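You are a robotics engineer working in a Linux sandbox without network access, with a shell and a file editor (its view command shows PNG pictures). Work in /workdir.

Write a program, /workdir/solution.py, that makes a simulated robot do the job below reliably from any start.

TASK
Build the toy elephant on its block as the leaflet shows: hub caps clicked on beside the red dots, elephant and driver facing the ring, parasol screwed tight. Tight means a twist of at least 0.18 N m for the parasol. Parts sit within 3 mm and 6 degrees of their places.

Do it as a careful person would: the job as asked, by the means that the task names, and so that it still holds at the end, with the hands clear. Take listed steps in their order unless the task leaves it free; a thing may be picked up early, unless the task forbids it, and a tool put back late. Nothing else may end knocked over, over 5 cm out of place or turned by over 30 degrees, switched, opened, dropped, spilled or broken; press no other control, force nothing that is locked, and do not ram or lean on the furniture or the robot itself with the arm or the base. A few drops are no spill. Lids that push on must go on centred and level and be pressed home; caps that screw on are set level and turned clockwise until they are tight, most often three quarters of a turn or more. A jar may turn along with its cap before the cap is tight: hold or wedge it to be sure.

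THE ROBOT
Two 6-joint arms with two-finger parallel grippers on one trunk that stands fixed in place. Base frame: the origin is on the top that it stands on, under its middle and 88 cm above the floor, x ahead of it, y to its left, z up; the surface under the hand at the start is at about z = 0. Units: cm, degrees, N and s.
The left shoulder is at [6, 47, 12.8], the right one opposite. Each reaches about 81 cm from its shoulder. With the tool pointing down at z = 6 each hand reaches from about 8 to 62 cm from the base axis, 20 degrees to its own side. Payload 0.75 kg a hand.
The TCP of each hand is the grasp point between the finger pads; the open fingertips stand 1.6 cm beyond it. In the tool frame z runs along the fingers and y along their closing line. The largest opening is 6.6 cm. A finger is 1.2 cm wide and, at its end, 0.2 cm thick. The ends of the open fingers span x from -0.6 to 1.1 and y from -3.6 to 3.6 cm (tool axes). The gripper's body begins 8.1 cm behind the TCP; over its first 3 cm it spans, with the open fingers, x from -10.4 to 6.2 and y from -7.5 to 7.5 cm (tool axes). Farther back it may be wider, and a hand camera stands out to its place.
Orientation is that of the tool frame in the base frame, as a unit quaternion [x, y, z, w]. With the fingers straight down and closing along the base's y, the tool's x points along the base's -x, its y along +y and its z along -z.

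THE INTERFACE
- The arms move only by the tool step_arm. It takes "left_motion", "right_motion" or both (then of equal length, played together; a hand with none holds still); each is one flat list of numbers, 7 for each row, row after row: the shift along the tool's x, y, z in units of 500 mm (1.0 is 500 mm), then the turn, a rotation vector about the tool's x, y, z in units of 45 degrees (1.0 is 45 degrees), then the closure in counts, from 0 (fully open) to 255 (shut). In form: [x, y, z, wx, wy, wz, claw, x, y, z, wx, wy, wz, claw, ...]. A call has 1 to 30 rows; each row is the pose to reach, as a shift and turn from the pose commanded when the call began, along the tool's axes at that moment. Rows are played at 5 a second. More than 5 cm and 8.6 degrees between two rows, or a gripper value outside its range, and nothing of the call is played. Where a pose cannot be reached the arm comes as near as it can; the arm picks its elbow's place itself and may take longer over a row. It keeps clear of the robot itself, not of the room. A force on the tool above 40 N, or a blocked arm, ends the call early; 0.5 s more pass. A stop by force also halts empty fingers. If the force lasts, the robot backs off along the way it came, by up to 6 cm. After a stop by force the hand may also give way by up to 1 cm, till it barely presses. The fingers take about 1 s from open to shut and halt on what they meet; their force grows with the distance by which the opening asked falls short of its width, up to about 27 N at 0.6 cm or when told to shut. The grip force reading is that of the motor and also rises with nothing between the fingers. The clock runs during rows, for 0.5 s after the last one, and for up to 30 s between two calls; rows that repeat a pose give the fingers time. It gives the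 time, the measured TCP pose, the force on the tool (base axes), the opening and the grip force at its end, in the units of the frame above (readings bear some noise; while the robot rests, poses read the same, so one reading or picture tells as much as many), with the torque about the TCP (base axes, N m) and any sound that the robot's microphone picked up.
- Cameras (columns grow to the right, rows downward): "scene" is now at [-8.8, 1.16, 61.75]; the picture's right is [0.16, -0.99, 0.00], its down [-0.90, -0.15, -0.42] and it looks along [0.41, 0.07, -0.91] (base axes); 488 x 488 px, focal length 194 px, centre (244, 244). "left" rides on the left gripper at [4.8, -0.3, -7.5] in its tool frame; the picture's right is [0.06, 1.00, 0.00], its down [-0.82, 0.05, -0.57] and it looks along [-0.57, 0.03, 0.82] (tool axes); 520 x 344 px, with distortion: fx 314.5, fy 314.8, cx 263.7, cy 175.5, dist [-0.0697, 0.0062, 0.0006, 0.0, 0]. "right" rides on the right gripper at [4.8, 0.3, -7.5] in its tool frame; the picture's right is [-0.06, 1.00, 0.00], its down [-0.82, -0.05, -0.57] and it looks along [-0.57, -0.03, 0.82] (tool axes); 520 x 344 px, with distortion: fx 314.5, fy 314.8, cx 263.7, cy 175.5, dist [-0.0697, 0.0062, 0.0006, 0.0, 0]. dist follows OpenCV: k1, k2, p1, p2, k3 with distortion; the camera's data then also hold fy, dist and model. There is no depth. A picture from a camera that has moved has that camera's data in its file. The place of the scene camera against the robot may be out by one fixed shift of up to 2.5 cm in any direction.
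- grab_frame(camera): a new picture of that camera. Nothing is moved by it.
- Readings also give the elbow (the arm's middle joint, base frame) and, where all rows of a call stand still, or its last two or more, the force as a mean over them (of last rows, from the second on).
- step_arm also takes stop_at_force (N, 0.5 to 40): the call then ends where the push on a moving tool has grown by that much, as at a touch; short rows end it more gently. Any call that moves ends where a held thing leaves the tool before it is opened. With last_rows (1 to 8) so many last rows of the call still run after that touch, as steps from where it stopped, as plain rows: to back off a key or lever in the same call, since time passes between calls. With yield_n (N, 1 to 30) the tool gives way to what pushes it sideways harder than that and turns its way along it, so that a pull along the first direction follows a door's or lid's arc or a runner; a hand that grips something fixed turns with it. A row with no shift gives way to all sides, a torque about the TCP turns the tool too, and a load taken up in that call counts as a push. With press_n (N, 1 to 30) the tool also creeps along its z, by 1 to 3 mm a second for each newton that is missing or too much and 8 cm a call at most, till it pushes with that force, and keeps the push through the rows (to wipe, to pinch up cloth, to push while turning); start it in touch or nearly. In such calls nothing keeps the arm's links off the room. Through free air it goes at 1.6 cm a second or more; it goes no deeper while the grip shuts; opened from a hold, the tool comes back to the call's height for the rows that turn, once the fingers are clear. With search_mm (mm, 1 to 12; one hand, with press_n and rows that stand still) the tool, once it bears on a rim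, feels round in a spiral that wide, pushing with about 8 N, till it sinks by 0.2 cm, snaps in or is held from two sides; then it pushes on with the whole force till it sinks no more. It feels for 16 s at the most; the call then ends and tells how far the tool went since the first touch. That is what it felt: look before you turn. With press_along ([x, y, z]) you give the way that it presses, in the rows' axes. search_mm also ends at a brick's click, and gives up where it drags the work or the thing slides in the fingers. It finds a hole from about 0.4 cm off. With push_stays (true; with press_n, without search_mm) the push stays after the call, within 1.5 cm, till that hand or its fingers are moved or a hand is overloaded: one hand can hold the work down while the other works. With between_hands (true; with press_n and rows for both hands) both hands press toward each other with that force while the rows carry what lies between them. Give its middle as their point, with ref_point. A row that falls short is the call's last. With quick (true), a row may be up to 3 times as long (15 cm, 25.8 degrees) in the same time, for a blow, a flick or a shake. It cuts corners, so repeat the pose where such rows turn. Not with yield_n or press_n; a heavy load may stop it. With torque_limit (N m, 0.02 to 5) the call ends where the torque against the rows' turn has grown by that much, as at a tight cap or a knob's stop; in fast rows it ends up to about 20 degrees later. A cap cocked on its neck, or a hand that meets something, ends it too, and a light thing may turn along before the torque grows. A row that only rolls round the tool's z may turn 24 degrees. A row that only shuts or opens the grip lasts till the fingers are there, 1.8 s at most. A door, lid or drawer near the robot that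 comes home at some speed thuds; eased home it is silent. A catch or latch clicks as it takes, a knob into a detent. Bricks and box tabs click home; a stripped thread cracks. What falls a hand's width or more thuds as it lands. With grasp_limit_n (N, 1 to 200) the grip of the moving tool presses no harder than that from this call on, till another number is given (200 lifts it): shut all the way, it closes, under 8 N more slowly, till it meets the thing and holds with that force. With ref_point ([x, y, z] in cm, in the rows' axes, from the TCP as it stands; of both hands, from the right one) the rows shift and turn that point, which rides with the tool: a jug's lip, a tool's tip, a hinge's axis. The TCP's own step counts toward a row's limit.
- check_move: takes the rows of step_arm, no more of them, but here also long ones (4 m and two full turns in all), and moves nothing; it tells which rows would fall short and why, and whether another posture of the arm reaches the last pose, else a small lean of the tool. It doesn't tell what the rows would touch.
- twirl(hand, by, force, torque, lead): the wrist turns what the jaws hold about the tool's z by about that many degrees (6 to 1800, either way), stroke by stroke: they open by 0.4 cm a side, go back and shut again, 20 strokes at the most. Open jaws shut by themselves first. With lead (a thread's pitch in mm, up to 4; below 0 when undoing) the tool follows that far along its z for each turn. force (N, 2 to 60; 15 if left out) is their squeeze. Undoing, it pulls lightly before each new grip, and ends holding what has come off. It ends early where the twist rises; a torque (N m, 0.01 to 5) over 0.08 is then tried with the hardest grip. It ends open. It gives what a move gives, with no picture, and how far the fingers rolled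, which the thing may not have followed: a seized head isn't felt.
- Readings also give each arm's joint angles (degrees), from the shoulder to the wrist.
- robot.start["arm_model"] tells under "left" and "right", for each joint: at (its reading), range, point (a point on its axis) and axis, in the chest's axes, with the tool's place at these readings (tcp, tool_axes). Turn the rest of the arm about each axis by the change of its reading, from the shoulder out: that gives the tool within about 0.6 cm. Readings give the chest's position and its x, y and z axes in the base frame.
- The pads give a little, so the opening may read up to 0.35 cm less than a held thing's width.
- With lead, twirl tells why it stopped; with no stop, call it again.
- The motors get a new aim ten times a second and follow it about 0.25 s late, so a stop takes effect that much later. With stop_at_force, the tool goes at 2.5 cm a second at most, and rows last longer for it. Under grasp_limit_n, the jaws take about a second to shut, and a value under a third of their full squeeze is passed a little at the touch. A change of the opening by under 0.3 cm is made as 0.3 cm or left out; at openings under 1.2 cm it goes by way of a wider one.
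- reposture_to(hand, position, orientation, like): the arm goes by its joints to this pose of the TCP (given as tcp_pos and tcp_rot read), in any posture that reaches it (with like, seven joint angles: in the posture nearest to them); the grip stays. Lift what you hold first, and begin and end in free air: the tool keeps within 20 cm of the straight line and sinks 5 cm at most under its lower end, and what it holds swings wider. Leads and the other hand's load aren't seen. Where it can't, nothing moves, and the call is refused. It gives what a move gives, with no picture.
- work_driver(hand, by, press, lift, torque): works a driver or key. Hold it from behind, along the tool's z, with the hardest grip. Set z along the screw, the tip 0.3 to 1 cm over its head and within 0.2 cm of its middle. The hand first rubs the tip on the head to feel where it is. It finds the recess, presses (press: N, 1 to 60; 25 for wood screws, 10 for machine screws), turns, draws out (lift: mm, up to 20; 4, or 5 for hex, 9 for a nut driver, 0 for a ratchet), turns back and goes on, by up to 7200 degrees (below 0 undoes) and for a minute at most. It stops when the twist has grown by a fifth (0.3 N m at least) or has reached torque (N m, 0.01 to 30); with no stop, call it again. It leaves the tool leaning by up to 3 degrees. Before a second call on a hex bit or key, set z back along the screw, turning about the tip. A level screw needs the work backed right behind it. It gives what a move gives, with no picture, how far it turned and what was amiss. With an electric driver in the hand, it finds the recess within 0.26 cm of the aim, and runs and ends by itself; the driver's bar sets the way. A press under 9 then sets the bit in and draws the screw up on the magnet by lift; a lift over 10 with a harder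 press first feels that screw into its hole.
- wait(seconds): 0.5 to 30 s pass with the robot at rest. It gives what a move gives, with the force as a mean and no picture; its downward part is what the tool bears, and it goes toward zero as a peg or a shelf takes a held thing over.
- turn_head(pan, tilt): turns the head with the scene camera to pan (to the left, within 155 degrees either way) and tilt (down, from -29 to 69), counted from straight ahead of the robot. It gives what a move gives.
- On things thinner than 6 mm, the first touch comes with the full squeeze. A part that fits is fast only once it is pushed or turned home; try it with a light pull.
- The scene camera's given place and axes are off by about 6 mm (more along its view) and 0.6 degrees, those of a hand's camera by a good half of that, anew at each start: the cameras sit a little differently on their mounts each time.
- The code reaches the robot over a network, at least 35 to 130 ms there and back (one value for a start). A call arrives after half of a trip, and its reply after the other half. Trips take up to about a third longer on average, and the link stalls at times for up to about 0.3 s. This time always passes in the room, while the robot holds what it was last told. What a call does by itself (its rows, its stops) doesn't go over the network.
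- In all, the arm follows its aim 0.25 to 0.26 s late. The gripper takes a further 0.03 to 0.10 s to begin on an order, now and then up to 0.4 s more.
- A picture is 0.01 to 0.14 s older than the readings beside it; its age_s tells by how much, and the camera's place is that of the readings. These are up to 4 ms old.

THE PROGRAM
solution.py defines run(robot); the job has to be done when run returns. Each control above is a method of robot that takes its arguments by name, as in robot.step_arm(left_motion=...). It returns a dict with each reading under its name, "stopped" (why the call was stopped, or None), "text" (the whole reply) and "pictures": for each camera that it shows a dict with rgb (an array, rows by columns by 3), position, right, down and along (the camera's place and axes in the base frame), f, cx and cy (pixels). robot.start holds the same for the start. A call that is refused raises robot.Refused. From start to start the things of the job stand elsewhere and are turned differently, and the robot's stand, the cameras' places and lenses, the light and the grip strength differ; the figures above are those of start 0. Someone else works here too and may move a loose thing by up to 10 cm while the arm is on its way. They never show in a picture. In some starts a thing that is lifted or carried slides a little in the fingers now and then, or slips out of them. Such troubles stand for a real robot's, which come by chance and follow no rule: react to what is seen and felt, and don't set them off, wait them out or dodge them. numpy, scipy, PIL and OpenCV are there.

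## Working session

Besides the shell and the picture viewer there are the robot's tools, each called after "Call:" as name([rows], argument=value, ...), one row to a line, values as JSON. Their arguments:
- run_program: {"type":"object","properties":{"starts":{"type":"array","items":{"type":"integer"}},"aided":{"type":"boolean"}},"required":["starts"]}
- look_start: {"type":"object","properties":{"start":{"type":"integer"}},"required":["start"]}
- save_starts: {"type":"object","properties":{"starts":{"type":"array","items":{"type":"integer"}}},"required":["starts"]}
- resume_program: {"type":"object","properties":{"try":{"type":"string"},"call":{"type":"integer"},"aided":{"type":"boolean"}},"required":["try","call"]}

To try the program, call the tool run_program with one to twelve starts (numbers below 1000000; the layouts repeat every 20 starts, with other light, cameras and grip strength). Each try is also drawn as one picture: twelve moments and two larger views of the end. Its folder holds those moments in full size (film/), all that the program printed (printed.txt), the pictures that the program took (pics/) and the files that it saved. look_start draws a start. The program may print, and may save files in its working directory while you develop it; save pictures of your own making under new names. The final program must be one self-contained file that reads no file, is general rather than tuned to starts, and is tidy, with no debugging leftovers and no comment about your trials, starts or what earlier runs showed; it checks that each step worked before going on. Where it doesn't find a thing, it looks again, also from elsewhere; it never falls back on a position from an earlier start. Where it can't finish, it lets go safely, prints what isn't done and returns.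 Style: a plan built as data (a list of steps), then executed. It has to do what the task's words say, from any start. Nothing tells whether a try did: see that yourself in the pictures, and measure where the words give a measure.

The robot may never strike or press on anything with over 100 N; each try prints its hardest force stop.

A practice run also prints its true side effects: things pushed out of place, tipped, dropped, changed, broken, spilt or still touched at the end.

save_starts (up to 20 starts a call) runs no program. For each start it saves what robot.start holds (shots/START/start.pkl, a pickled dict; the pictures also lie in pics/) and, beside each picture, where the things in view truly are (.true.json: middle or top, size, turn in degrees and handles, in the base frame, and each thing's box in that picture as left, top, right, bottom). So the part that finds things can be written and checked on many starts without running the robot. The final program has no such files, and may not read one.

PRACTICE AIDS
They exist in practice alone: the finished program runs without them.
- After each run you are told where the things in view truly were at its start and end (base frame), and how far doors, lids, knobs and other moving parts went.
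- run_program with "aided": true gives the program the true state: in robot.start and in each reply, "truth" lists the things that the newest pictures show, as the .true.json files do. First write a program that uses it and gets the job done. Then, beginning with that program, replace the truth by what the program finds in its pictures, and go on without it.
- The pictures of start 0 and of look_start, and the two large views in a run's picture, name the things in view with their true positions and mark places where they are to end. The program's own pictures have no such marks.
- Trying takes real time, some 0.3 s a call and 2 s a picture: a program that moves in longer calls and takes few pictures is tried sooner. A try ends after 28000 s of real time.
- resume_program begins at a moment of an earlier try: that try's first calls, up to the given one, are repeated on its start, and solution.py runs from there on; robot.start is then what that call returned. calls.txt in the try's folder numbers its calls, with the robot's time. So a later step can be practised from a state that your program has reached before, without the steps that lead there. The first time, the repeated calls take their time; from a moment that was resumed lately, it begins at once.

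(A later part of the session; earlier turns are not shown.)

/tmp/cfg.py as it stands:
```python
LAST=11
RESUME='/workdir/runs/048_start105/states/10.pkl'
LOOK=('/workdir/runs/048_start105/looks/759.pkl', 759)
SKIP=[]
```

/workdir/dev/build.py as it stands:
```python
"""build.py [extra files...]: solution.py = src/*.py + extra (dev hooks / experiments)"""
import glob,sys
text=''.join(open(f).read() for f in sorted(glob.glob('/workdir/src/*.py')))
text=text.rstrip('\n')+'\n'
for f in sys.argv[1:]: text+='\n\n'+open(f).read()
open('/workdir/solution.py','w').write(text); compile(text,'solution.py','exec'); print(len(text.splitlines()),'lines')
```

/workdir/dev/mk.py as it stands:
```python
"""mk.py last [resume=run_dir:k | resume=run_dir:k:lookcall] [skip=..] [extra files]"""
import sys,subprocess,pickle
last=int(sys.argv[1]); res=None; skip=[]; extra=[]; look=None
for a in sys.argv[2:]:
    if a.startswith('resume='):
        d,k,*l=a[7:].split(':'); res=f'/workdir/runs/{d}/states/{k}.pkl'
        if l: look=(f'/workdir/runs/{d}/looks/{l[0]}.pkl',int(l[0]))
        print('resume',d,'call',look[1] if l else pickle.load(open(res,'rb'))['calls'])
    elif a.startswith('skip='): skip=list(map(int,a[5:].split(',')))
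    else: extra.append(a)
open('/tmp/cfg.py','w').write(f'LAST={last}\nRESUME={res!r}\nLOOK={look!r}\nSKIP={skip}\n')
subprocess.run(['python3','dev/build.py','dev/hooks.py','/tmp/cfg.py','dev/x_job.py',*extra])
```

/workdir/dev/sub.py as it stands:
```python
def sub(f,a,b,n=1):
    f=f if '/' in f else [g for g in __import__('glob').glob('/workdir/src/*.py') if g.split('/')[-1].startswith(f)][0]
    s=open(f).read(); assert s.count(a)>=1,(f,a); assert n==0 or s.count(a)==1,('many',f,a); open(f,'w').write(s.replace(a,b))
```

```bash
cd /workdir; diff /tmp/src_ctx11_start/i_grips.py src/i_grips.py; diff /tmp/src_ctx11_start/k_builder.py src/k_builder.py | head -80; ls runs | tr '\n' ' ' | tail -c 2500
```

```text
9c9,10
<     "axle": [Pinch((0, 0, 0), 0, 4.76, RIM_PADS, -120, (-170, -80)), Pinch((0, 0, 0), 0, 4.76, RIM_PADS, 40, (30, 50))],
---
>     "axle": [Pinch((0, 0, 0), 0, 4.76, RIM_PADS, -120, (-170, -80)), Pinch((0, 0, 0), 0, 4.76, RIM_PADS, 40, (30, 50)),
>              *(Pinch((0, 0, 3.5), 0, 0.58, PADS[:1], lean, (lean - 10, lean + 10), 6) for lean in (60, -60))],
13c14,16
<     "elephant": [Pinch((-0.3, 0, 5.5), facing, 4.92, [(0.3, 0.7)], 0, (-60, 60)) for facing in (0, 180)],
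---
>     "elephant": [*(Pinch((-0.3, 0, 5.5), facing, 4.92, [(0.3, 0.7)], 0, (-60, 60)) for facing in (0, 180)),
>                  *(Pinch((0.1, 0.65 * side, 5.64), 90 + 90 * way * side, 4.4, PADS[1:], 0, (-20, 20), 6, 90 * way)
>                    for side in (1, -1) for way in (1, -1))],
15,16c18,21
<                *(Pinch((0, y, 0), 90, 4.0, PADS[:1], 0, (-30, 30), 4 + abs(y)) for y in (-1, 0, 1))],
<     "seat": [Pinch((0, 0, 1.86), 0, 4.16, PADS, -10, (-140, 140))],
---
>                *(Pinch((0, y, 0), 90, 4.0, PADS[:1], 0, (-30, 30), 4 + abs(y)) for y in (-1, 0, 1)),
>                *(Pinch((0, 2.1 * side, -0.5), 90, 4.0, PADS[:1], 45 * side, (-130, 130), 6) for side in (1, -1))],
>     "seat": [Pinch((0, 0, 1.86), 0, 4.16, PADS, -10, (-140, 140)),
>              Pinch((0, 0, 0.8), 0, 3.72, PADS[1:], 180, (120, 240), 4)],
18c23,24
<                *(Pinch((0, 0, 3.55), facing, 1.4, [(0.3, 1.1)], 0, (-70, 70), 5) for facing in range(0, 360, 30))],
---
>                *(Pinch((-0.35, 0, 0.65), facing, 2.37, [(0.3, 1.3)], 0, (-110, 110), 4) for facing in (90, 270)),
>                *(Pinch((0, 0, 3.55), facing, 1.4, [(0.3, 1.25)], 0, (-90, 90), 6) for facing in range(0, 360, 15))],
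6,8c6,9
< # nearly round but goes on only the right way round. One that a screw may drag along is set `askew` against that.
< Step = namedtuple("Step", "part base seat way travel tip gap backed proud finish keyed askew",
<                   defaults=[0.0, False, 0.25, None, False, 0.0])
---
> # nearly round but goes on only the right way round. A screw may drag along the part that it `clamps`, which
> # is therefore set a little `askew`.
> Step = namedtuple("Step", "part base seat way travel tip gap backed proud finish keyed clamps askew",
>                   defaults=[0.0, False, 0.25, None, False, None, 0.0])
14c15,17
< SNUG, TIGHT, FIRM = 0.1, 0.4, 0.68  # N m over what it takes to turn the parasol while it runs freely
---
> FREE_TWISTS = [0.05] * 8  # N m that it is taken to need while it runs freely, until more of that is felt
> TIGHT, FIRM = 0.4, 0.68  # N m over that
> TWIST_RATE = 0.015  # N m that a degree adds on the seat
19c22
<     return TIGHT if abs(turned - THREAD) < 70 or turned > THREAD + 170 else FIRM
---
>     return TIGHT if -70 < turned - THREAD < 55 or turned > THREAD + 170 else FIRM
28c31
<         self.screwed = 0
---
>         self.screwed, self.twists = 0, list(FREE_TWISTS)
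73c76,77
<         middles, radii = hold.hand.balls(hold.hand.joints_to(tools), hold.grip.width + PICK_GAP, (part, inv(hold.grip.pose)))
---
>         load = (part, inv(hold.grip.pose))
>         middles, radii = hold.hand.balls(hold.hand.joints_to(tools), hold.grip.width + PICK_GAP, load)
104,110c108,112
<         if step.keyed:
<             self.eyes.study(part)
<         if best_hold(part, self.costs_at(part, part.pose)).cost == np.inf:
<             self.clear_way(part, part.pose, LIFT, PICK_GAP, stays=part.parent)
<         hold = best_hold(part, self.costs_at(part, part.pose), place_costs)
<         if hold.cost > best_hold(part, place_costs).cost + 6:
<             self.relay(part, place_costs, unless=hold.cost - 5)
---
>         for enough in (best_hold(part, place_costs).cost + 6, *[np.inf] * 3):
>             if step.keyed:
>                 self.eyes.study(part)
>             if best_hold(part, self.costs_at(part, part.pose)).cost == np.inf:
>                 self.clear_way(part, part.pose, LIFT, PICK_GAP, stays=part.parent)
111a114,115
>             if hold.cost < enough or not self.relay(part, place_costs, unless=hold.cost - 5):
>                 break
204,205c208,210
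<         self.screwed = 0
<         hand.travel_to(hand.joints_to(shift(0, 0, 1.5) @ tool(step.travel + HOVER)), 1.2)
---
>         self.screwed, self.twists = 0, list(FREE_TWISTS)
>         above = hand.joints_to(np.array([shift(0, 0, up) @ tool(step.travel + HOVER) for up in (1.5, 0.7, 0)]))
>         hand.travel_to(above[np.minimum(joint_room(above), 3).argmax()], 1.2)
223a229,230
>                 if self.scene.heard("snap"):
>                     return
246c253
<         hand, spin, twists = hold.hand, rz(heading(part.local[:, 0])) @ hold.turned, [0.05] * 8
---
>         hand, spin = hold.hand, rz(heading(part.local[:, 0])) @ hold.turned
251a259,261
>         def twist_missing():
>             return twist_needed(self.screwed) - self.twists[-1] + np.median(self.twists)
> 
253,254c263,264
<             """Turns through one stroke, in short steps as the end nears; tells whether the part got tight."""
<             angle, twist = 0, 0.0
---
>             """Turns through one stroke, in steps that get shorter as the twist grows; tells whether it got tight."""
>             angle = 0
256,257c266,267
<                 end = min(angle + (8 if self.screwed > THREAD - 40 or twist > SNUG else 20), arc)
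<                 if not hand.follow(stroke(angle + 2, end + 1, 2), 0.6, free=False, force=-3 * Z):
---
>                 end = min(angle + 2 * int(np.clip(twist_missing() / TWIST_RATE, 8, 28) / 2), arc)
>                 if not hand.follow(stroke(angle + 2, end + 1, 2), 1.1, free=False, force=-3 * Z):
260,262c270,271
<                 twists.append(hand.torque @ axis / axis[2])
<                 twist = twists[-1] - np.median(twists)
<                 if twist > twist_needed(self.screwed):
---
002_start1 003_start1 004_start1 005_start1 005_start21 005_start41 006_start0 006_start21 006_start41 007_start1 007_start21 008_start1 008_start22 009_start1 009_start22 010_start1 011_start1 012_start12 012_start3 013_start3 014_start0 014_start3 015_start3 016_start3 017_start11 017_start2 017_start4 018_start3 019_start4 020_start4 021_start3 022_start3 023_start11 024_start11 025_start11 026_start11 027_start23 027_start25 027_start26 027_start31 028_start25 029_start1 029_start13 029_start18 029_start7 030_start2 031_start40 031_start45 031_start46 031_start47 031_start49 031_start50 031_start51 031_start57 032_start0 033_start0 034_start20 034_start28 034_start29 034_start30 034_start34 034_start35 034_start36 034_start37 036_start29 037_start20 037_start24 037_start27 037_start28 037_start32 037_start33 037_start38 037_start39 038_start39 039_start39 040_start39 041_start39 042_start39 043_start39 044_start39 045_start39 046_start39 047_start39 048_start100 048_start101 048_start102 048_start103 048_start104 048_start105 048_start106 048_start107 049_start105 050_start105 
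```

```bash
cd /workdir; cat src/f_scene.py
```

```text
# ---------------------------------------------------------------- the things on the table

# spins: how many turns about z look alike (0 for a round thing); ups: the ways up that it can rest.
Kind = namedtuple("Kind", "solids spins ups")
KINDS = {
    "leaflet": Kind(leaflet_solids, 1, [Z]),
    "block": Kind(stand_solids, 1, [Z]),
    "cart": Kind(cart_solids, 1, [Z]),
    "rest": Kind(rest_solids, 1, [Z]),
    "rack": Kind(rack_solids, 1, [Z]),
    "holder": Kind(holder_solids, 4, [Z]),
    "elephant": Kind(elephant_solids, 1, [Z, (0.1, 1, 0), (0.1, -1, 0)]),
    "saddle": Kind(saddle_solids, 2, [Z, -Z, X, Y]),
    "parasol": Kind(parasol_solids, 0, [X, (0.64, 0, -0.77), (0.94, 0, 0.35)]),
    "seat": Kind(seat_solids, 0, [Z, -Z, (1, 0, 0.17)]),
    "driver": Kind(driver_solids, 1, [Z, -X, *((x, y * side, 0) for x, y in ((-0.1, 1), (-0.7, 0.7)) for side in (1, -1)),
                                      (0.97, 0, 0.25)]),
    "axle": Kind(axle_solids, 0, [(0.97, 0, -0.25), Z]),
    "wheel": Kind(wheel_solids, 0, [Z, X]),
    "cap": Kind(cap_solids, 0, [X, Z]),
}

# Where the fixtures hold the parts: the fixture, the part's pose in it, and its play in cm and degrees.
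ENDS = {"front": -1, "rear": 1}
STEADY = ("leaflet", "block", "cart")
NESTS = {"cart": ("block", np.eye(4), (0.1, 0.08, 0.02), (0.1, 0.1, 0.8)),
         "parasol": ("holder", shift(0, 0, 0.62), (0.08, 0.08, 0.04), (2, 2, 0))}
for end, sign in ENDS.items():
    NESTS[f"{end} axle"] = ("rest", shift(-4.0, 3.4 * sign, 3.0) @ ry(90), (0.04, 0.06, 0.25), (0.8, 0.8, 0))
    NESTS[f"{end} wheel"] = ("rack", shift(3.0, 3.4 * sign, 3.0) @ ry(90), (0.06, 0.1, 0.12), (2, 2.5, 0))
    NESTS[f"{end} cap"] = ("rack", shift(-2.42, 3.4 * sign, 3.0) @ ry(-90), (0.05, 0.06, 0.15), (2, 1, 0))


class Thing(Node):
    def __init__(self, name):
        super().__init__()
        self.name, self.kind = name, KINDS[name.split()[-1]]
        self.shape = shape_of(self.kind.solids)
        self.found, self.new, self.confirmed, self.fit = False, True, False, None
        self.slid, self.last_seen = np.zeros(3), None

    @property
    def middle(self):
        return apply(self.pose, self.shape.middle)

    def resting(self, up):
        """Its pose on the table with this way up, and with its middle over the origin."""
        pose = turn_onto(up, Z) if angle_between(up, Z) < 179 else rx(180)
        return shift(*-apply(pose, self.shape.middle)[:2], -apply(pose, self.shape.vertices)[:, 2].min()) @ pose

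    def on_table(self, pose, aside, yaw):
        """The covariance of this pose on the table, when it may have slid and turned so much."""
        upright = self.kind.ups[0] is Z and pose[2, 2] > 0.99
        height, tilt = (0.02, 0.15) if upright else (0.1, 4)
        return spread_about(self.shape.middle, spread_of((aside, aside, height), (tilt, tilt, yaw), pose[:3, :3].T))


class Camera(Node):
    """A camera on its mount, which sits a little off the place that the robot reports."""

    def __init__(self, name, mount, parent=None):
        super().__init__(mount, parent)
        self.name, self.mount, self.table_tint = name, mount, None


class Scene(Belief):
    """The things, the hands and the cameras, as the pictures have shown them."""

    def __init__(self):
        super().__init__()
        self.hands, self.sounds = {}, ""
        names = ["leaflet", "block", "rest", "rack", "elephant", "saddle", "holder", "parasol", "seat", "driver"]
        names += [name for name in NESTS if name not in names]
        self.things = {name: self.add(Thing(name)) for name in names}

    def __getitem__(self, name):
        return self.things[name]

    def heard(self, sound):
        """Whether this sound has come since it was last asked for."""
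        came, self.sounds = sound in self.sounds, self.sounds.replace(sound, "")
        return came

    def family(self, thing):
        """A thing and all that rides on it."""
        riders = [other for other in self.things.values() if other.parent is thing and other.found]
        return [thing] + [member for rider in riders for member in self.family(rider)]

    def forget(self, thing):
        """Takes a thing, and all that it holds, as no longer found."""
        for member in self.family(thing):
            member.found = member.confirmed = False

    def obstacles(self, but=()):
        """The robot's mast and the things that are found, as (shape, pose)."""
        things = [thing for thing in self.things.values() if thing.found and thing not in but]
        return [(shape_of(mast_solids), np.eye(4)), *((thing.shape, thing.pose) for thing in things)]

    def bodies(self, camera, but=(), everything=False):
        """All that may hide something from a camera, as (shape, pose in the camera's frame)."""
        bodies = self.obstacles(but)
        for hand in self.hands.values():
            bodies.append((hand.fingers, hand.tool.pose))
            if hand.camera is not camera:
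                bodies.append((shape_of(hand_solids), hand.tool.pose))
        view = inv(camera.pose)
        return [(shape, view @ pose) for shape, pose in bodies
                if everything or apply(view @ pose, shape.middle)[2] > -shape.radius]

    def fit(self, camera, picture, node, shape, others, slack):
        """Fits a node's shape to a picture; gives the fit and a function that takes it in."""
        pose, slopes, spread = self.relative(camera, node)
        spread = spread + viewing_error(shape, pose) + slack
        fit = align(picture, shape, pose, spread, others)

        def accept():
            self.loosen(node, slack)
            self.learn(slopes, spread, fit.change, fit.spread)
        return fit, accept

    def measure(self, camera, picture, thing, slack=None):
        """Whether a picture shows the thing where it should be; None if too little of it could show."""
        others = self.bodies(camera, [thing])
        fit, accept = self.fit(camera, picture, thing, thing.shape, others, 0)
        for scale in (0.2, 1):
            if slack is not None and fit.share < SURE_SHARE + 0.15 * (scale < 1):
                loose, accept_loose = self.fit(camera, picture, thing, thing.shape, others, scale * slack)
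                if loose.share > fit.share + 0.07:
                    fit, accept = loose, accept_loose
        thing.fit = fit
        if fit.points < 25:
            return None
        if fit.share > LEAST_SHARE:
            accept()
        return bool(fit.share > LEAST_SHARE)

    def find_turn(self, camera, picture, thing):
        """Tries a thing at all turns about its axis and takes the best; tells by how much that turned it."""
        pose, others = inv(camera.pose) @ thing.pose, self.bodies(camera, [thing])
        spread = spread_of((0.15, 0.15, 0.06), (0.5, 0.5, 5))
        fits = {angle: align(picture, thing.shape, pose @ rz(angle), spread, others) for angle in range(-180, 180, 12)}
        angle = max(fits, key=lambda angle: fits[angle].share)
        self.reset(thing, thing.parent, thing.local @ rz(angle + fits[angle].change[5]), 2 * spread)
        self.measure(camera, picture, thing)
        return angle

    def in_view(self, camera, picture):
        """The things near enough to be measured in a picture, those that show best first."""
        shown = {}
        for thing in self.things.values():
            pose = inv(camera.pose) @ thing.pose
            middle = apply(pose, thing.shape.middle)
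            size = thing.shape.radius / norm(middle) * picture.focal[0]
            if thing.found and thing.name != "leaflet" and 2 < middle[2] < 42 \
                    and picture.inside(picture.project(middle), -size / 3):
                shown[thing] = size * picture.inside(picture.project(apply(pose, thing.shape.skin[0][:200]))).mean()
        return sorted(shown, key=shown.get, reverse=True)

    def measure_all(self, camera, picture, slacks):
        """Measures all that a picture shows. A false match spoils those after it, so others may get to go first."""
        things, before, trials = self.in_view(camera, picture), self.state(), []
        for first in range(3):
            self.restore(before)
            seen = {thing: self.measure(camera, picture, thing, slacks.get(thing))
                    for thing in things[first:] + things[:first]}
            found, missed = (sum(thing.fit.points for thing in things if seen[thing] is verdict)
                             for verdict in (True, False))
            trials.append((found, seen, self.state()))
            if not 0 < found < 2 * missed:
                break
        _, seen, state = max(trials, key=lambda trial: trial[0])
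        self.restore(state)
        return seen

    def match(self, camera, picture, thing, riders):
        """The best match for a thing that holds these riders, in all of a picture that nothing else explains."""
        shape = Shape(*thing.shape.solids,
                      *(placed(local, solid) for rider, local in riders for solid in rider.shape.solids))
        others = self.bodies(camera, [thing, *(rider for rider, _ in riders)])
        taken = shadow(picture, others, 1) | ~picture.table_area(camera.pose)
        view, matches, trials = inv(camera.pose), [], []
        rests = [rz(yaw) @ thing.resting(up) for up in thing.kind.ups
                 for spins in [thing.kind.spins if abs(up[2]) == 1 else 1]
                 for yaw in (np.arange(0, 360 / spins, 15) if spins else [0])]
        for place, distance in seeds(picture, camera.pose, shape, taken):
            matcher = Matcher(picture, shape, distance, taken)
            reach = 0.7 * shape.radius / distance * picture.focal[0] + 2
            matches += [matcher.slide_level(camera.pose, shift(*place[:2], 0) @ rest, reach) for rest in rests]
        for score, pose in sorted(matches, key=lambda match: -match[0]):
            if len(trials) < 6 and score > 0 and all(apart(pose, trial.pose) for trial in trials):
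                spread = thing.on_table(pose, 0.006 * norm(pose[:3, 3] - camera.pose[:3, 3]), 6)
                fit = align(picture, shape, view @ pose, spread + 9 * viewing_error(shape, view @ pose), others)
                tiny = shape.radius / norm(pose[:3, 3] - camera.pose[:3, 3]) * picture.focal[0] < 9
                usual = 1.0 if angle_between(pose[2, :3], thing.kind.ups[0]) < 5 or not thing.new else 0.7
                trials.append(Match(score * usual * (0.25 if tiny else fit.share ** 2), pose, fit, riders, tiny))
        return max(trials, key=lambda trial: trial.score, default=None)

    def search(self, camera, picture, thing, surely=False):
        """Looks for a thing anywhere on the table; with `surely`, only a clear match will do."""
        nested = [(self[name], nest[1]) for name, nest in NESTS.items()
                  if nest[0] == thing.name and (self[name].new or self[name].parent is thing)]
        choices = [nested] + [[]] * (thing.name == "holder" and bool(nested))
        matches = [self.match(camera, picture, thing, choice) for choice in choices]
        best = max(filter(None, matches), key=lambda match: match.score, default=None)
        if best is None or best.fit.share < (SURE_SHARE + 0.1 if surely else 0 if best.tiny else LEAST_SHARE):
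            return False
        self.reset(thing, None, best.pose, thing.on_table(best.pose, 10, 30))
        pose, slopes, before = self.relative(camera, thing)
        gain = before @ inv(before + best.fit.spread + viewing_error(thing.shape, pose))
        self.learn(slopes, before + 1e-8 * np.eye(6), gain @ best.fit.change, before - gain @ before)
        thing.found, thing.new, thing.fit = True, False, best.fit
        for rider, _ in nested:
            rider.found, rider.new, rider.parent = False, True, None
        for rider, local in best.riders:
            self.reset(rider, thing, local, spread_of(*NESTS[rider.name][2:]))
            rider.found, rider.new, rider.confirmed = True, False, True
        return True


Match = namedtuple("Match", "score pose fit riders tiny")
SURE_SHARE, LEAST_SHARE, HEAD_SHARE = 0.5, 0.38, 0.3


def apart(pose, other):
    step = twist_of(inv(pose) @ other)
    return norm(step[:3]) > 1.5 or norm(step[3:]) > 25


def seeds(picture, camera, shape, taken):
    """Places on the table where a picture has unexplained patches of a shape's colours, with their distances."""
    shares = np.bincount(shape.skin[1], minlength=8) / len(shape.skin[1])
    colours = [colour for colour in range(HOLE) if shares[colour] > 0.1]
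    evidence = picture.likeness[colours].max(0) * ~taken
    height = shape.middle[2] - shape.vertices[:, 2].min()
    size = shape.radius / camera[2, 3] * picture.focal[0] * 0.8
    evidence = cv2.GaussianBlur(evidence, (0, 0), max(size / 2.5, 1)) - cv2.GaussianBlur(evidence, (0, 0), size)
    found, best = [], evidence.max()
    for _ in range(30):
        _, peak, _, pixel = cv2.minMaxLoc(evidence)
        if peak < max(0.04, 0.25 * best) or len(found) == 10:
            break
        cv2.circle(evidence, pixel, int(size) + 2, 0, -1)
        place = on_level(camera, picture.rays(pixel), min(height, 4))
        found.append((place, norm(place - camera[:3, 3])))
    return found
```

```bash
cd /workdir; python3 - <<'E'
exec(open('/workdir/dev/sub.py').read())
sub('i_', "facing, 2.37, [(0.3, 1.3)], 0, (-110, 110), 4)", "facing, 2.37, [(0.3, 1.3)], 0, (-110, 110), 6)")
sub('i_', "facing, 1.4, [(0.3, 1.25)], 0, (-90, 90), 6)", "facing, 1.4, [(0.3, 1.25)], 0, (-90, 90), 5)")
E
(timeout 560 python3 dev/fall.py driver:1,2,3 4 0 -v > /tmp/o1 2>&1 & timeout 560 python3 dev/fall.py driver:4,5,6 4 0 -v > /tmp/o2 2>&1; wait); cat /tmp/o1 /tmp/o2
```

```text
driver 1 [-1. -0. -0.] 4/4
  L4 seed 1000 at [48. -3.] 161s study:True drive:r13/-90 study:True drive:r4/-50 study:True drive:r1/-10
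  L17 seed 1001 at [ 28. -17.] 50s study:True drive:r11/-50 study:True drive:r2/20
  L11 seed 1002 at [ 36. -14.] 127s study:True drive:r5/-80 study:True drive:r8/-50 study:True drive:r1/10
  L5 seed 1003 at [ 31. -21.] 31s study:True drive:r5/-50 study:True drive:r3/-30
Traceback (most recent call last):
  File "/workdir/dev/fall.py", line 29, in <module>
    for u,up in enumerate(KINDS[name].ups):
                          ~~~~~^^^^^^
KeyError: '2'
driver 4 [-0.7  0.7  0. ] 2/4
  L16 seed 4000 at [28. -4.] 2s study:True FAIL no hand reaches the driver or its place
  L19 seed 4001 at [33.  3.] 2s study:True FAIL no hand reaches the driver or its place
  L2 seed 4002 at [ 32. -15.] 45s study:True drive:r9/-31 study:True drive:r1/-10
  L3 seed 4003 at [ 37. -14.] 46s study:True drive:r9/-51 study:True drive:r2/-10
Traceback (most recent call last):
  File "/workdir/dev/fall.py", line 29, in <module>
    for u,up in enumerate(KINDS[name].ups):
                          ~~~~~^^^^^^
KeyError: '5'
```

```bash
cd /workdir; nohup sh -c 'python3 dev/fall.py driver:2:3:5:6,seat,cap 4 0 -v' > /tmp/f1 2>&1 &
cd /workdir; nohup sh -c 'python3 dev/fall.py saddle,elephant,axle,wheel,parasol 4 0 -v' > /tmp/f2 2>&1 &
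cd /workdir; cat src/h_eyes.py; cat dev/hooks.py dev/x_job.py
```

```text
# ---------------------------------------------------------------- looking

DOWN = np.diag([-1.0, 1, -1, 1])


class Eyes:
    """Takes the pictures and keeps the scene true to them."""

    def __init__(self, robot, scene):
        self.robot, self.scene = robot, scene
        self.hands = list(scene.hands.values())
        self.head = scene.add(Camera("scene", np.eye(4)), spread_of(1.4, 0.5))
        self.finger_looks = dict.fromkeys(SIDES, 0)

    def picture(self, camera):
        picture = Picture(self.robot.grab_frame(camera=camera.name)["pictures"][camera.name])
        if camera is self.head:
            camera.local, camera.mount = picture.read_pose @ inv(camera.mount) @ camera.local, picture.read_pose
        else:
            self.scene.hands[camera.name].take_pose(picture.read_pose @ inv(camera.mount))
        if camera.table_tint is None:
            camera.table_tint = picture.measure_table()
        picture.table_tint = camera.table_tint
        return picture

    def look(self, hand, slacks=None):
        """Measures all that a hand's camera shows; tells for each thing whether it was there."""
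        scene, camera = self.scene, hand.camera
        picture = self.last = self.picture(camera)
        if not hand.held and self.finger_looks[hand.side] < 4:
            fit, accept = scene.fit(camera, picture, hand.tool, hand.fingers, [], 0)
            if fit.share > 0.3:
                self.finger_looks[hand.side] += 1
                accept()
        seen = scene.measure_all(camera, picture, slacks or {})
        for thing, there in seen.items():
            if thing.fit.points > 40 and not LEAST_SHARE - 0.06 < thing.fit.share < SURE_SHARE:
                thing.confirmed = there or (thing.confirmed and thing.name in STEADY)
        return seen

    def viewpoints(self, hands, point, distance, elevation, across, hidden):
        """Postures from which a hand's camera sees a point, as (hand, joints), the best first."""
        options = []
        grid = np.array(list(product(range(0, 360, 15), (-24, -12, 0, 12, 24), (1, 1.25, 1.6))))
        for hand in hands:
            mount = hand.camera.local
            poses = np.array([shift(point) @ rz(turned) @ ry(elevation + raised - 55) @ DOWN
                              @ shift(-mount[:3, 3] - mount[:3, 2] * distance * far) for turned, raised, far in grid])
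            joints = hand.joints_to(poses)
            costs = hand.awkwardness(joints) + abs(grid[:, 1]) / 15 + 4 * (grid[:, 2] - 1)
            costs += 0.004 * np.nan_to_num(travel(hand.joints, joints))
            costs += 5 * ((poses @ mount)[:, :3, 2] @ across) ** 2
            options += [(cost, hand, j, pose @ mount) for cost, j, pose in zip(costs, joints, poses) if cost < np.inf]
        for _, hand, joints, camera in sorted(options, key=lambda option: option[0]):
            blockers = [(shape, inv(camera) @ hand.camera.pose @ pose)
                        for shape, pose in self.scene.bodies(hand.camera, hidden, everything=True)
                        if shape is not hand.fingers or pose[2, 3] > 12]
            if not covered(apply(inv(camera), [point]), blockers, 0.5)[0] and hand.clearance(joints)[0] > 2.0:
                yield hand, joints

    def go_and_see(self, point, distance, elevation, across=np.zeros(3), hidden=(), hands=None):
        """Brings a free hand's camera to bear on a point, if it can across some direction; gives that hand."""
        free = [hand for hand in hands or self.hands if not hand.held]
        for hand, joints in islice(self.viewpoints(free, point, distance, elevation, across, hidden), 6):
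            with suppress(Trouble):
                hand.travel_to(joints, 2.0, opening=FULL_OPENING)
                return hand
        return None

    def overview(self, tilt=58):
        """A picture of the whole table, with the hands out of the way."""
        for hand in self.hands:
            hand.park()
        if abs(self.hands[0].reply["head pan, tilt"] - np.array([0, tilt])).max() > 2:
            self.hands[0].call("turn_head", pan=0, tilt=tilt)
        return self.picture(self.head)

    def confirm(self, thing):
        """Has a close look at where a thing should be, and for it round about."""
        view = dict(point=thing.middle, distance=19 + thing.shape.radius, elevation=55, hidden=self.scene.family(thing))
        nearest = min(self.hands, key=lambda hand: norm(SHOULDER[hand.side] - thing.middle))
        nearest.other.park()
        hand = self.go_and_see(**view, hands=[nearest])
        if not hand:
            nearest.park()
            hand = self.go_and_see(**view)
        thing.confirmed = False
        if hand:
            seen = self.look(hand, {thing: thing.on_table(thing.pose, 0.5, 10)})
            nested = bool(thing.parent and seen.get(thing))
            thing.confirmed |= nested and thing.name in STEADY
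            if not thing.confirmed and self.scene.search(hand.camera, self.last, thing, surely=nested):
                self.look(hand)
            else:
                thing.confirmed |= nested
        if not thing.confirmed:
            self.scene.forget(thing)
        return thing.confirmed

    def study(self, thing):
        """Looks closely at a nearly round thing from its side, to tell which way it faces."""
        for _ in range(3):
            hand = self.go_and_see(thing.middle, 14, 60, thing.pose[:3, 0], [thing])
            if not hand or not self.look(hand, {thing: thing.on_table(thing.pose, 0.4, 5)}).get(thing):
                return
            if abs(self.scene.find_turn(hand.camera, self.last, thing)) < 30:
                return

    def survey(self):
        """Finds everything on the table, or makes sure that it is still where it was."""
        scene = self.scene
        picture = self.overview()
        loose = [thing for thing in scene.things.values() if thing not in scene.family(scene["cart"])[1:]]
        for thing in loose:
            if thing.found and thing.parent is None and thing.name not in STEADY:
                fit = scene.fit(self.head, picture, thing, thing.shape, scene.bodies(self.head, [thing]), 0)[0]
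                thing.confirmed &= fit.points < 20 or fit.share > HEAD_SHARE
        for thing in loose:
            if not thing.found and (thing.name not in NESTS or thing.name == "parasol"):
                scene.search(self.head, picture, thing)
        for thing in sorted(loose[1:], key=lambda thing: (thing.parent is not None, thing.middle[1])):
            if thing.found and not thing.confirmed:
                self.confirm(thing)
        for thing in loose:
            if not thing.found:
                self.hunt(thing)

    def hunt(self, thing):
        """Looks for a thing that is not where it was, from the head and then with the hands."""
        scene, last_place = self.scene, None if thing.new else thing.middle
        scene.forget(thing)
        picture = self.overview()
        if scene.search(self.head, picture, thing) and (thing.name == "leaflet" or self.confirm(thing)):
            return
        taken = shadow(picture, scene.bodies(self.head), 1) | ~picture.table_area(self.head.pose)
        places = [place for place, _ in seeds(picture, self.head.pose, thing.shape, taken)][:3]
        grid = [np.array([x, y, 0.0]) for x in (10, 27, 44) for y in range(-38, 39, 19) if np.hypot(x, y) > 12]
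        if last_place is not None:
            places = [last_place * (1, 1, 0), *places]
            grid.sort(key=lambda place: norm(place - last_place))
        for place in places + grid:
            nearest = min(self.hands, key=lambda hand: norm(SHOULDER[hand.side] - place))
            nearest.other.park()
            hand = self.go_and_see(place + Z, 30, 70, hands=[nearest])
            if hand:
                self.look(hand)
                if scene.search(hand.camera, self.last, thing) and self.confirm(thing):
                    return
        raise Trouble(f"the {thing.name} is nowhere to be seen")


# ======== development hooks (never part of the final program)
import pickle, time, os, sys, traceback
np.set_printoptions(precision=2, suppress=True, linewidth=200)
LOG = open('log.txt', 'w', buffering=1)
def log(*a): print(f'[{DEV.calls} {DEV.clock:.0f}]', *a, file=LOG)
class DEV:
    calls = 0; clock = 0; looks = 0; job = None; cpu = 0
class Spy:
    def __init__(s, robot): s.r = robot; s.start = robot.start; s.Refused = robot.Refused
    def __getattr__(s, k):
        def f(**kw):
            r = getattr(s.r, k)(**kw); DEV.calls += 1; DEV.clock = r.get('clock', DEV.clock)
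            known = ('stopped','text','clock','pictures','chest position','chest axes','head pan, tilt','truth','taken','stops so far')
            odd = {a: b for a, b in r.items() if a not in known and 'joints allow' not in a and not a.split('_', 1)[-1] in ('tcp_pos','tcp_rot','ft_force','torque','opening','grip_force','joint angles','elbow','mean force','mean torque')}
            if r.get('stopped') or odd: log('REPLY', k, r.get('stopped'), odd)
            if k == 'grab_frame': DEV.frame = r['pictures'][kw['camera']]
            return r
        return f
def freeze(scene):
    idx = {id(n): i for i, n in enumerate(scene.nodes)}
    enc = lambda v: ('@node', idx[id(v)]) if isinstance(v, Node) else v
    skip = ('kind', 'shape', 'fit', 'slot', 'robot', 'scene', 'linkage', 'tool', 'camera', 'reply')
    d = lambda o: {k: enc(v) for k, v in vars(o).items() if k not in skip}
    return dict(cov=scene.cov.copy(), nodes=[d(n) for n in scene.nodes], hands={s: d(h) for s, h in scene.hands.items()})
def thaw(scene, st):
    dec = lambda v: scene.nodes[v[1]] if isinstance(v, tuple) and len(v) == 2 and isinstance(v[0], str) and v[0] == '@node' else v
    scene.cov = st['cov'].copy()
    for o, d in [*zip(scene.nodes, st['nodes']), *((scene.hands[s], st['hands'][s]) for s in SIDES)]:
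        for k, v in d.items(): setattr(o, k, dec(v))
def wrap_method(cls, name, after=None, before=None):
    f = getattr(cls, name)
    def g(self, *a, **k):
        b = before(self, *a, **k) if before else None
        r = f(self, *a, **k)
        if after: after(self, r, b, *a, **k)
        return r
    setattr(cls, name, g)
def _look_before(self, hand, slacks=None, **k):
    return pickle.dumps(freeze(self.scene)), {t.name: v for t, v in (slacks or {}).items()}, time.process_time()
def _look_after(self, seen, b, hand, slacks=None, **k):
    os.makedirs('looks', exist_ok=True)
    pickle.dump(dict(side=hand.side, before=b[0], slacks=b[1], after=freeze(self.scene), frame=DEV.frame), open(f'looks/{DEV.calls}.pkl', 'wb'))
    log('look', hand.side, ' '.join(f"{t.name.replace(' ','_')}:{t.fit.share:.2f}/{t.fit.points}{'' if v else '?' if v is None else '!'}" for t, v in seen.items()), 'cpu %.1f' % (time.process_time() - b[2]))
wrap_method(Eyes, 'look', _look_after, _look_before)
def _search_after(self, r, b, camera, picture, thing, **k):
    log('search', camera.name, thing.name, r, *((thing.middle, 'up', thing.pose[2, :3], 'share %.2f' % thing.fit.share) if r else ()))
    os.makedirs('looks', exist_ok=True)
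    pickle.dump(dict(side=camera.name, before=b, thing=thing.name, after=freeze(self), frame=DEV.frame), open(f'looks/{DEV.calls}_{thing.name.replace(" ","_")}.pkl', 'wb'))
wrap_method(Scene, 'search', _search_after, lambda self, *a, **k: pickle.dumps(freeze(self)))
_trouble_init = Trouble.__init__
def _ti(self, *a): _trouble_init(self, *a); log('TROUBLE', *a)
Trouble.__init__ = _ti
def _mis(b, step):
    p, base = b.scene[step.part], b.scene[step.base]
    pose = inv(base.pose) @ p.pose
    alike = min(look_alikes(p), key=lambda t: norm(twist_of(inv(step.seat @ t) @ pose)[3:]))
    off = apply(pose @ inv(alike), step.tip) - apply(step.seat, step.tip)
    _, _, cov = b.scene.relative(base, p)
    _, aside, _ = b.misfit(step, step.tip); return 'tip left %.2f' % b.misfit(step).left, 'aside', aside, 'rot', b.seat_pose(step)[:3,:3] @ twist_of(inv(step.seat) @ pose @ inv(alike))[3:]
    J = pose[:3, :3] @ adjoint(shift(-apply(inv(alike), step.tip)))[:3]
    return 'tip', off, 'sd', np.sqrt(np.diag(J @ cov @ J.T)), 'rot', step.seat[:3,:3] @ twist_of(inv(step.seat) @ pose @ inv(alike))[3:]
def _after_look(self, seen, b, hand, slacks=None, **k):
    st = DEV.step
    if st and DEV.job.scene[st.part].found and norm(DEV.job.scene[st.part].pose[:3,3] - (DEV.job.scene[st.base].pose @ st.seat)[:3,3]) < st.travel + 4:
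        log('   ', *_mis(DEV.job, st))
wrap_method(Eyes, 'look', _after_look)
def _after_follow(self, r, b, path, pace=1.0, free=True, **k):
    log('move', self.side, 'rows/pace', pace, 'err', (tool_pose(self.side, self.joints) - tool_pose(self.side, path[-1]))[:3, 3], 'at', self.tool.pose[:3, 3], 'F', self.force, 'op %.2f' % self.opening, *(['TWIST %.2f' % (self.torque @ self.tool.pose[:3, 2] / self.tool.pose[2, 2]), 'Mz', self.torque[2]] if pace == 1.1 else []), *(['local', twist_of(self.held.local)] if self.held and 0 else []))
wrap_method(Hand, 'follow', _after_follow)
wrap_method(Hand, 'grip', lambda self, r, b, opening, *a, **k: log('grip', self.side, '%.2f ->' % opening, self.opening, self.reply[self.side + '_grip_force']))
wrap_method(Handler, 'approach', None, lambda self, part, hold: log('PICK', part.name, hold.hand.side, 'cost %.1f' % hold.cost, 'lean', round(np.degrees(np.arctan2(-hold.grip.pose[0,2], -hold.grip.pose[2,2]))), 'z', (part.pose @ hold.turned @ hold.grip.pose)[:3, 2]))
def save_state(b, k):
    os.makedirs('states', exist_ok=True)
    pickle.dump(dict(scene=freeze(b.scene), start=DEV.start, k=k, calls=DEV.calls, eyes=b.eyes.finger_looks, done=set(b.done), reply={h.side: {a: v for a, v in h.reply.items() if a != 'pictures'} for h in b.hands}), open(f'states/{k}.pkl', 'wb'))
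    log('STATE', k)
def begin(robot):
    robot = Spy(robot); DEV.step = None
    if RESUME:
        st = pickle.load(open(RESUME, 'rb')); robot.start = st['start']; DEV.calls = st['calls']
        if LOOK: st['scene'] = pickle.load(open(LOOK[0], 'rb'))['after']; DEV.calls = LOOK[1]
    DEV.start = robot.start
    b = DEV.job = Builder(robot, [s for k, s in enumerate(PLAN) if k not in SKIP and k < LAST])
    if RESUME:
        thaw(b.scene, st['scene']); b.eyes.finger_looks = st['eyes']; b.done = {n for n in st.get('done', {s.part for s in PLAN[:st['k']]}) if n in b.steps}
        for h in b.hands: h.reply = st['reply'][h.side]
        real = Hand.take_aim
        Hand.take_aim = lambda self, joints, **o: real(self, self.joints)
    return b, 0
DEV.saved = 0
def _before_advance(self):
    save_state(self, DEV.saved); DEV.saved += 1
wrap_method(Builder, 'free_hands', None, _before_advance)
def _m(self, step): m = self.misfit(step); return np.array([m.left, norm(m.aside), m.turned])
def _before_step(self, step): DEV.step = step; log('STEP', step.part)
wrap_method(Builder, 'carry_out', lambda self, r, b, step: log('DONE', step.part, _m(self, step)), _before_step)
wrap_method(Builder, 'inspect', lambda self, r, b, step: log('INSPECT', step.part, self.scene[step.part].confirmed, _m(self, step)))
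wrap_method(Eyes, 'confirm', lambda self, r, b, thing: log('CONFIRM', thing.name, r))
wrap_method(Eyes, 'hunt', None, lambda self, thing: log('HUNT', thing.name))
wrap_method(Handler, 'put_down', None, lambda self, hand, pose: log('PUT', hand.held.name, pose[:3, 3], pose[2, :3]))
wrap_method(Handler, 'slide_aside', None, lambda self, f, *a: log('SLIDE', f.name))
_fit = Scene.fit
def _fit_logged(self, camera, picture, node, *a):
    r = _fit(self, camera, picture, node, *a)
    if camera.name == 'scene': log('headfit', node.name, '%.2f/%d' % (r[0].share, r[0].points))
    return r
Scene.fit = _fit_logged
def run(robot):
    try:
        b, first = begin(robot)
        undone = b.build(); log('END', undone, 'cpu %.0f' % time.process_time())
        print('undone', undone, 'calls', DEV.calls)
    except Exception:
        log(traceback.format_exc()); print(traceback.format_exc()[-300:])
DEV.trace = open('trace.pkl', 'wb')
def _after_play(self, r, b, aims, **k):
    pickle.dump(dict(call=DEV.calls, side=self.side, done=r, aim=np.array(self.aim), last=np.array(aims[-1]), first=np.array(aims[0]), n=len(aims), q=self.joints.copy(), F=self.force, M=np.array(self.reply[self.side + '_torque']), held=self.held and self.held.name, lag=self.lag.copy()), DEV.trace); DEV.trace.flush()
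wrap_method(Hand, 'play', _after_play)
```

```bash
cd /workdir; grep -n -E 'STATE|TROUBLE|PICK|HUNT|CONFIRM|search|STEP' runs/048_start102/log.txt | tail -32 | cut -c1-170; python3 dev/mk.py 11 resume=048_start102:10
```

```text
551:[382 694] PICK seat left cost 2.2 lean 40 z [-0.49  0.42 -0.77]
585:[410 746] STATE 9
591:[412 752] STEP driver
594:[415 760] PICK driver right cost 3.7 lean -10 z [-0.1  -0.13 -0.99]
607:[429 790] TROUBLE the right hand was stopped on its way
608:[429 790] STATE 10
613:[431 797] search scene driver True [ 34.66 -19.01   1.18] up [-1.    0.    0.01] share 0.64
617:[434 806] search right driver True [ 34.76 -19.01   1.  ] up [-0.49  0.87 -0.02] share 0.58
619:[435 806] CONFIRM driver True
620:[435 806] STEP driver
623:[437 811] TROUBLE no hand reaches the driver or its place
624:[437 811] STATE 11
632:[442 825] CONFIRM driver True
633:[442 825] STEP driver
636:[445 835] TROUBLE no hand reaches the driver or its place
637:[445 835] STATE 12
645:[449 847] CONFIRM driver True
646:[449 847] STEP driver
649:[451 850] TROUBLE no hand reaches the driver or its place
650:[451 850] STATE 13
658:[455 861] CONFIRM driver True
659:[455 861] STEP driver
664:[460 879] TROUBLE no hand reaches the driver or its place
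665:[460 879] STATE 14
673:[464 890] CONFIRM driver True
674:[464 890] STEP driver
681:[472 916] TROUBLE no hand reaches the driver or its place
682:[472 916] STATE 15
690:[476 927] CONFIRM driver True
691:[476 927] STEP driver
694:[478 933] TROUBLE no hand reaches the driver or its place
695:[478 933] STATE 16
2509 lines
resume 048_start102 call 429
```

Call:
resume_program(try="048_start102", call=429)

```text
start 102: the program ran to its end; ended at 1590 s after 343 calls; force stops 0; side effects: none; picture: runs/051_start102/film.png
truly, at the start (base frame, cm): wheeled axle middle [33.1, 16.6, 3.0], turned 92.0 degrees; spoked wheel middle [21.9, -22.0, 3.0], turned 34.0 degrees; wheeled axle middle [39.9, 16.8, 3.0], turned 92.0 degrees; spoked wheel middle [27.5, -18.2, 3.0], turned 34.0 degrees; brass elephant middle [53.9, 28.5, 5.0], turned -76.0 degrees; red saddle middle [17.3, 5.2, 1.7], turned 25.0 degrees; round seat middle [19.2, 35.9, 1.0], turned 179.0 degrees; elephant driver middle [40.2, -12.8, 2.0], turned 145.0 degrees; red hub cap middle [31.0, -23.4, 3.0], turned 34.0 degrees; parasol middle [41.8, -27.7, 4.4], turned -101.0 degrees; toy cart middle [36.8, -2.0, 4.7], turned -90.0 degrees; axle rest middle [36.5, 16.9, 1.6], turned -88.0 degrees; wheel rack middle [26.4, -22.5, 1.2], turned -56.0 degrees; toy elephant leaflet middle [63.7, -9.1, 13.3], turned -88.0 degrees; parasol block middle [41.8, -27.7, 1.0], turned -101.0 degrees
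truly, at the end (base frame, cm): wheeled axle middle [33.2, -2.2, 4.3], turned -4.0 degrees; spoked wheel middle [41.8, -6.0, 4.2], turned 176.0 degrees; wheeled axle middle [42.0, -2.6, 4.3], turned 176.0 degrees; spoked wheel middle [33.0, -5.6, 4.2], turned -5.0 degrees; brass elephant middle [35.5, -1.8, 10.0], turned -95.0 degrees; red saddle middle [37.9, -2.0, 12.0], turned -92.0 degrees; round seat middle [37.9, -2.0, 14.7], turned -78.0 degrees; elephant driver middle [32.7, -1.6, 16.1], turned -93.0 degrees; red hub cap middle [41.7, -7.2, 4.3], turned -4.0 degrees; parasol middle [38.0, -2.0, 17.9], turned 57.0 degrees; parasol block middle [41.8, -27.8, 1.0], turned -101.0 degrees; wheel rack middle [26.3, -22.5, 1.2], turned -56.0 degrees; axle rest middle [36.5, 16.9, 1.6], turned -88.0 degrees
Setback: the parasol has left the fingers.
undone [] calls 772
```

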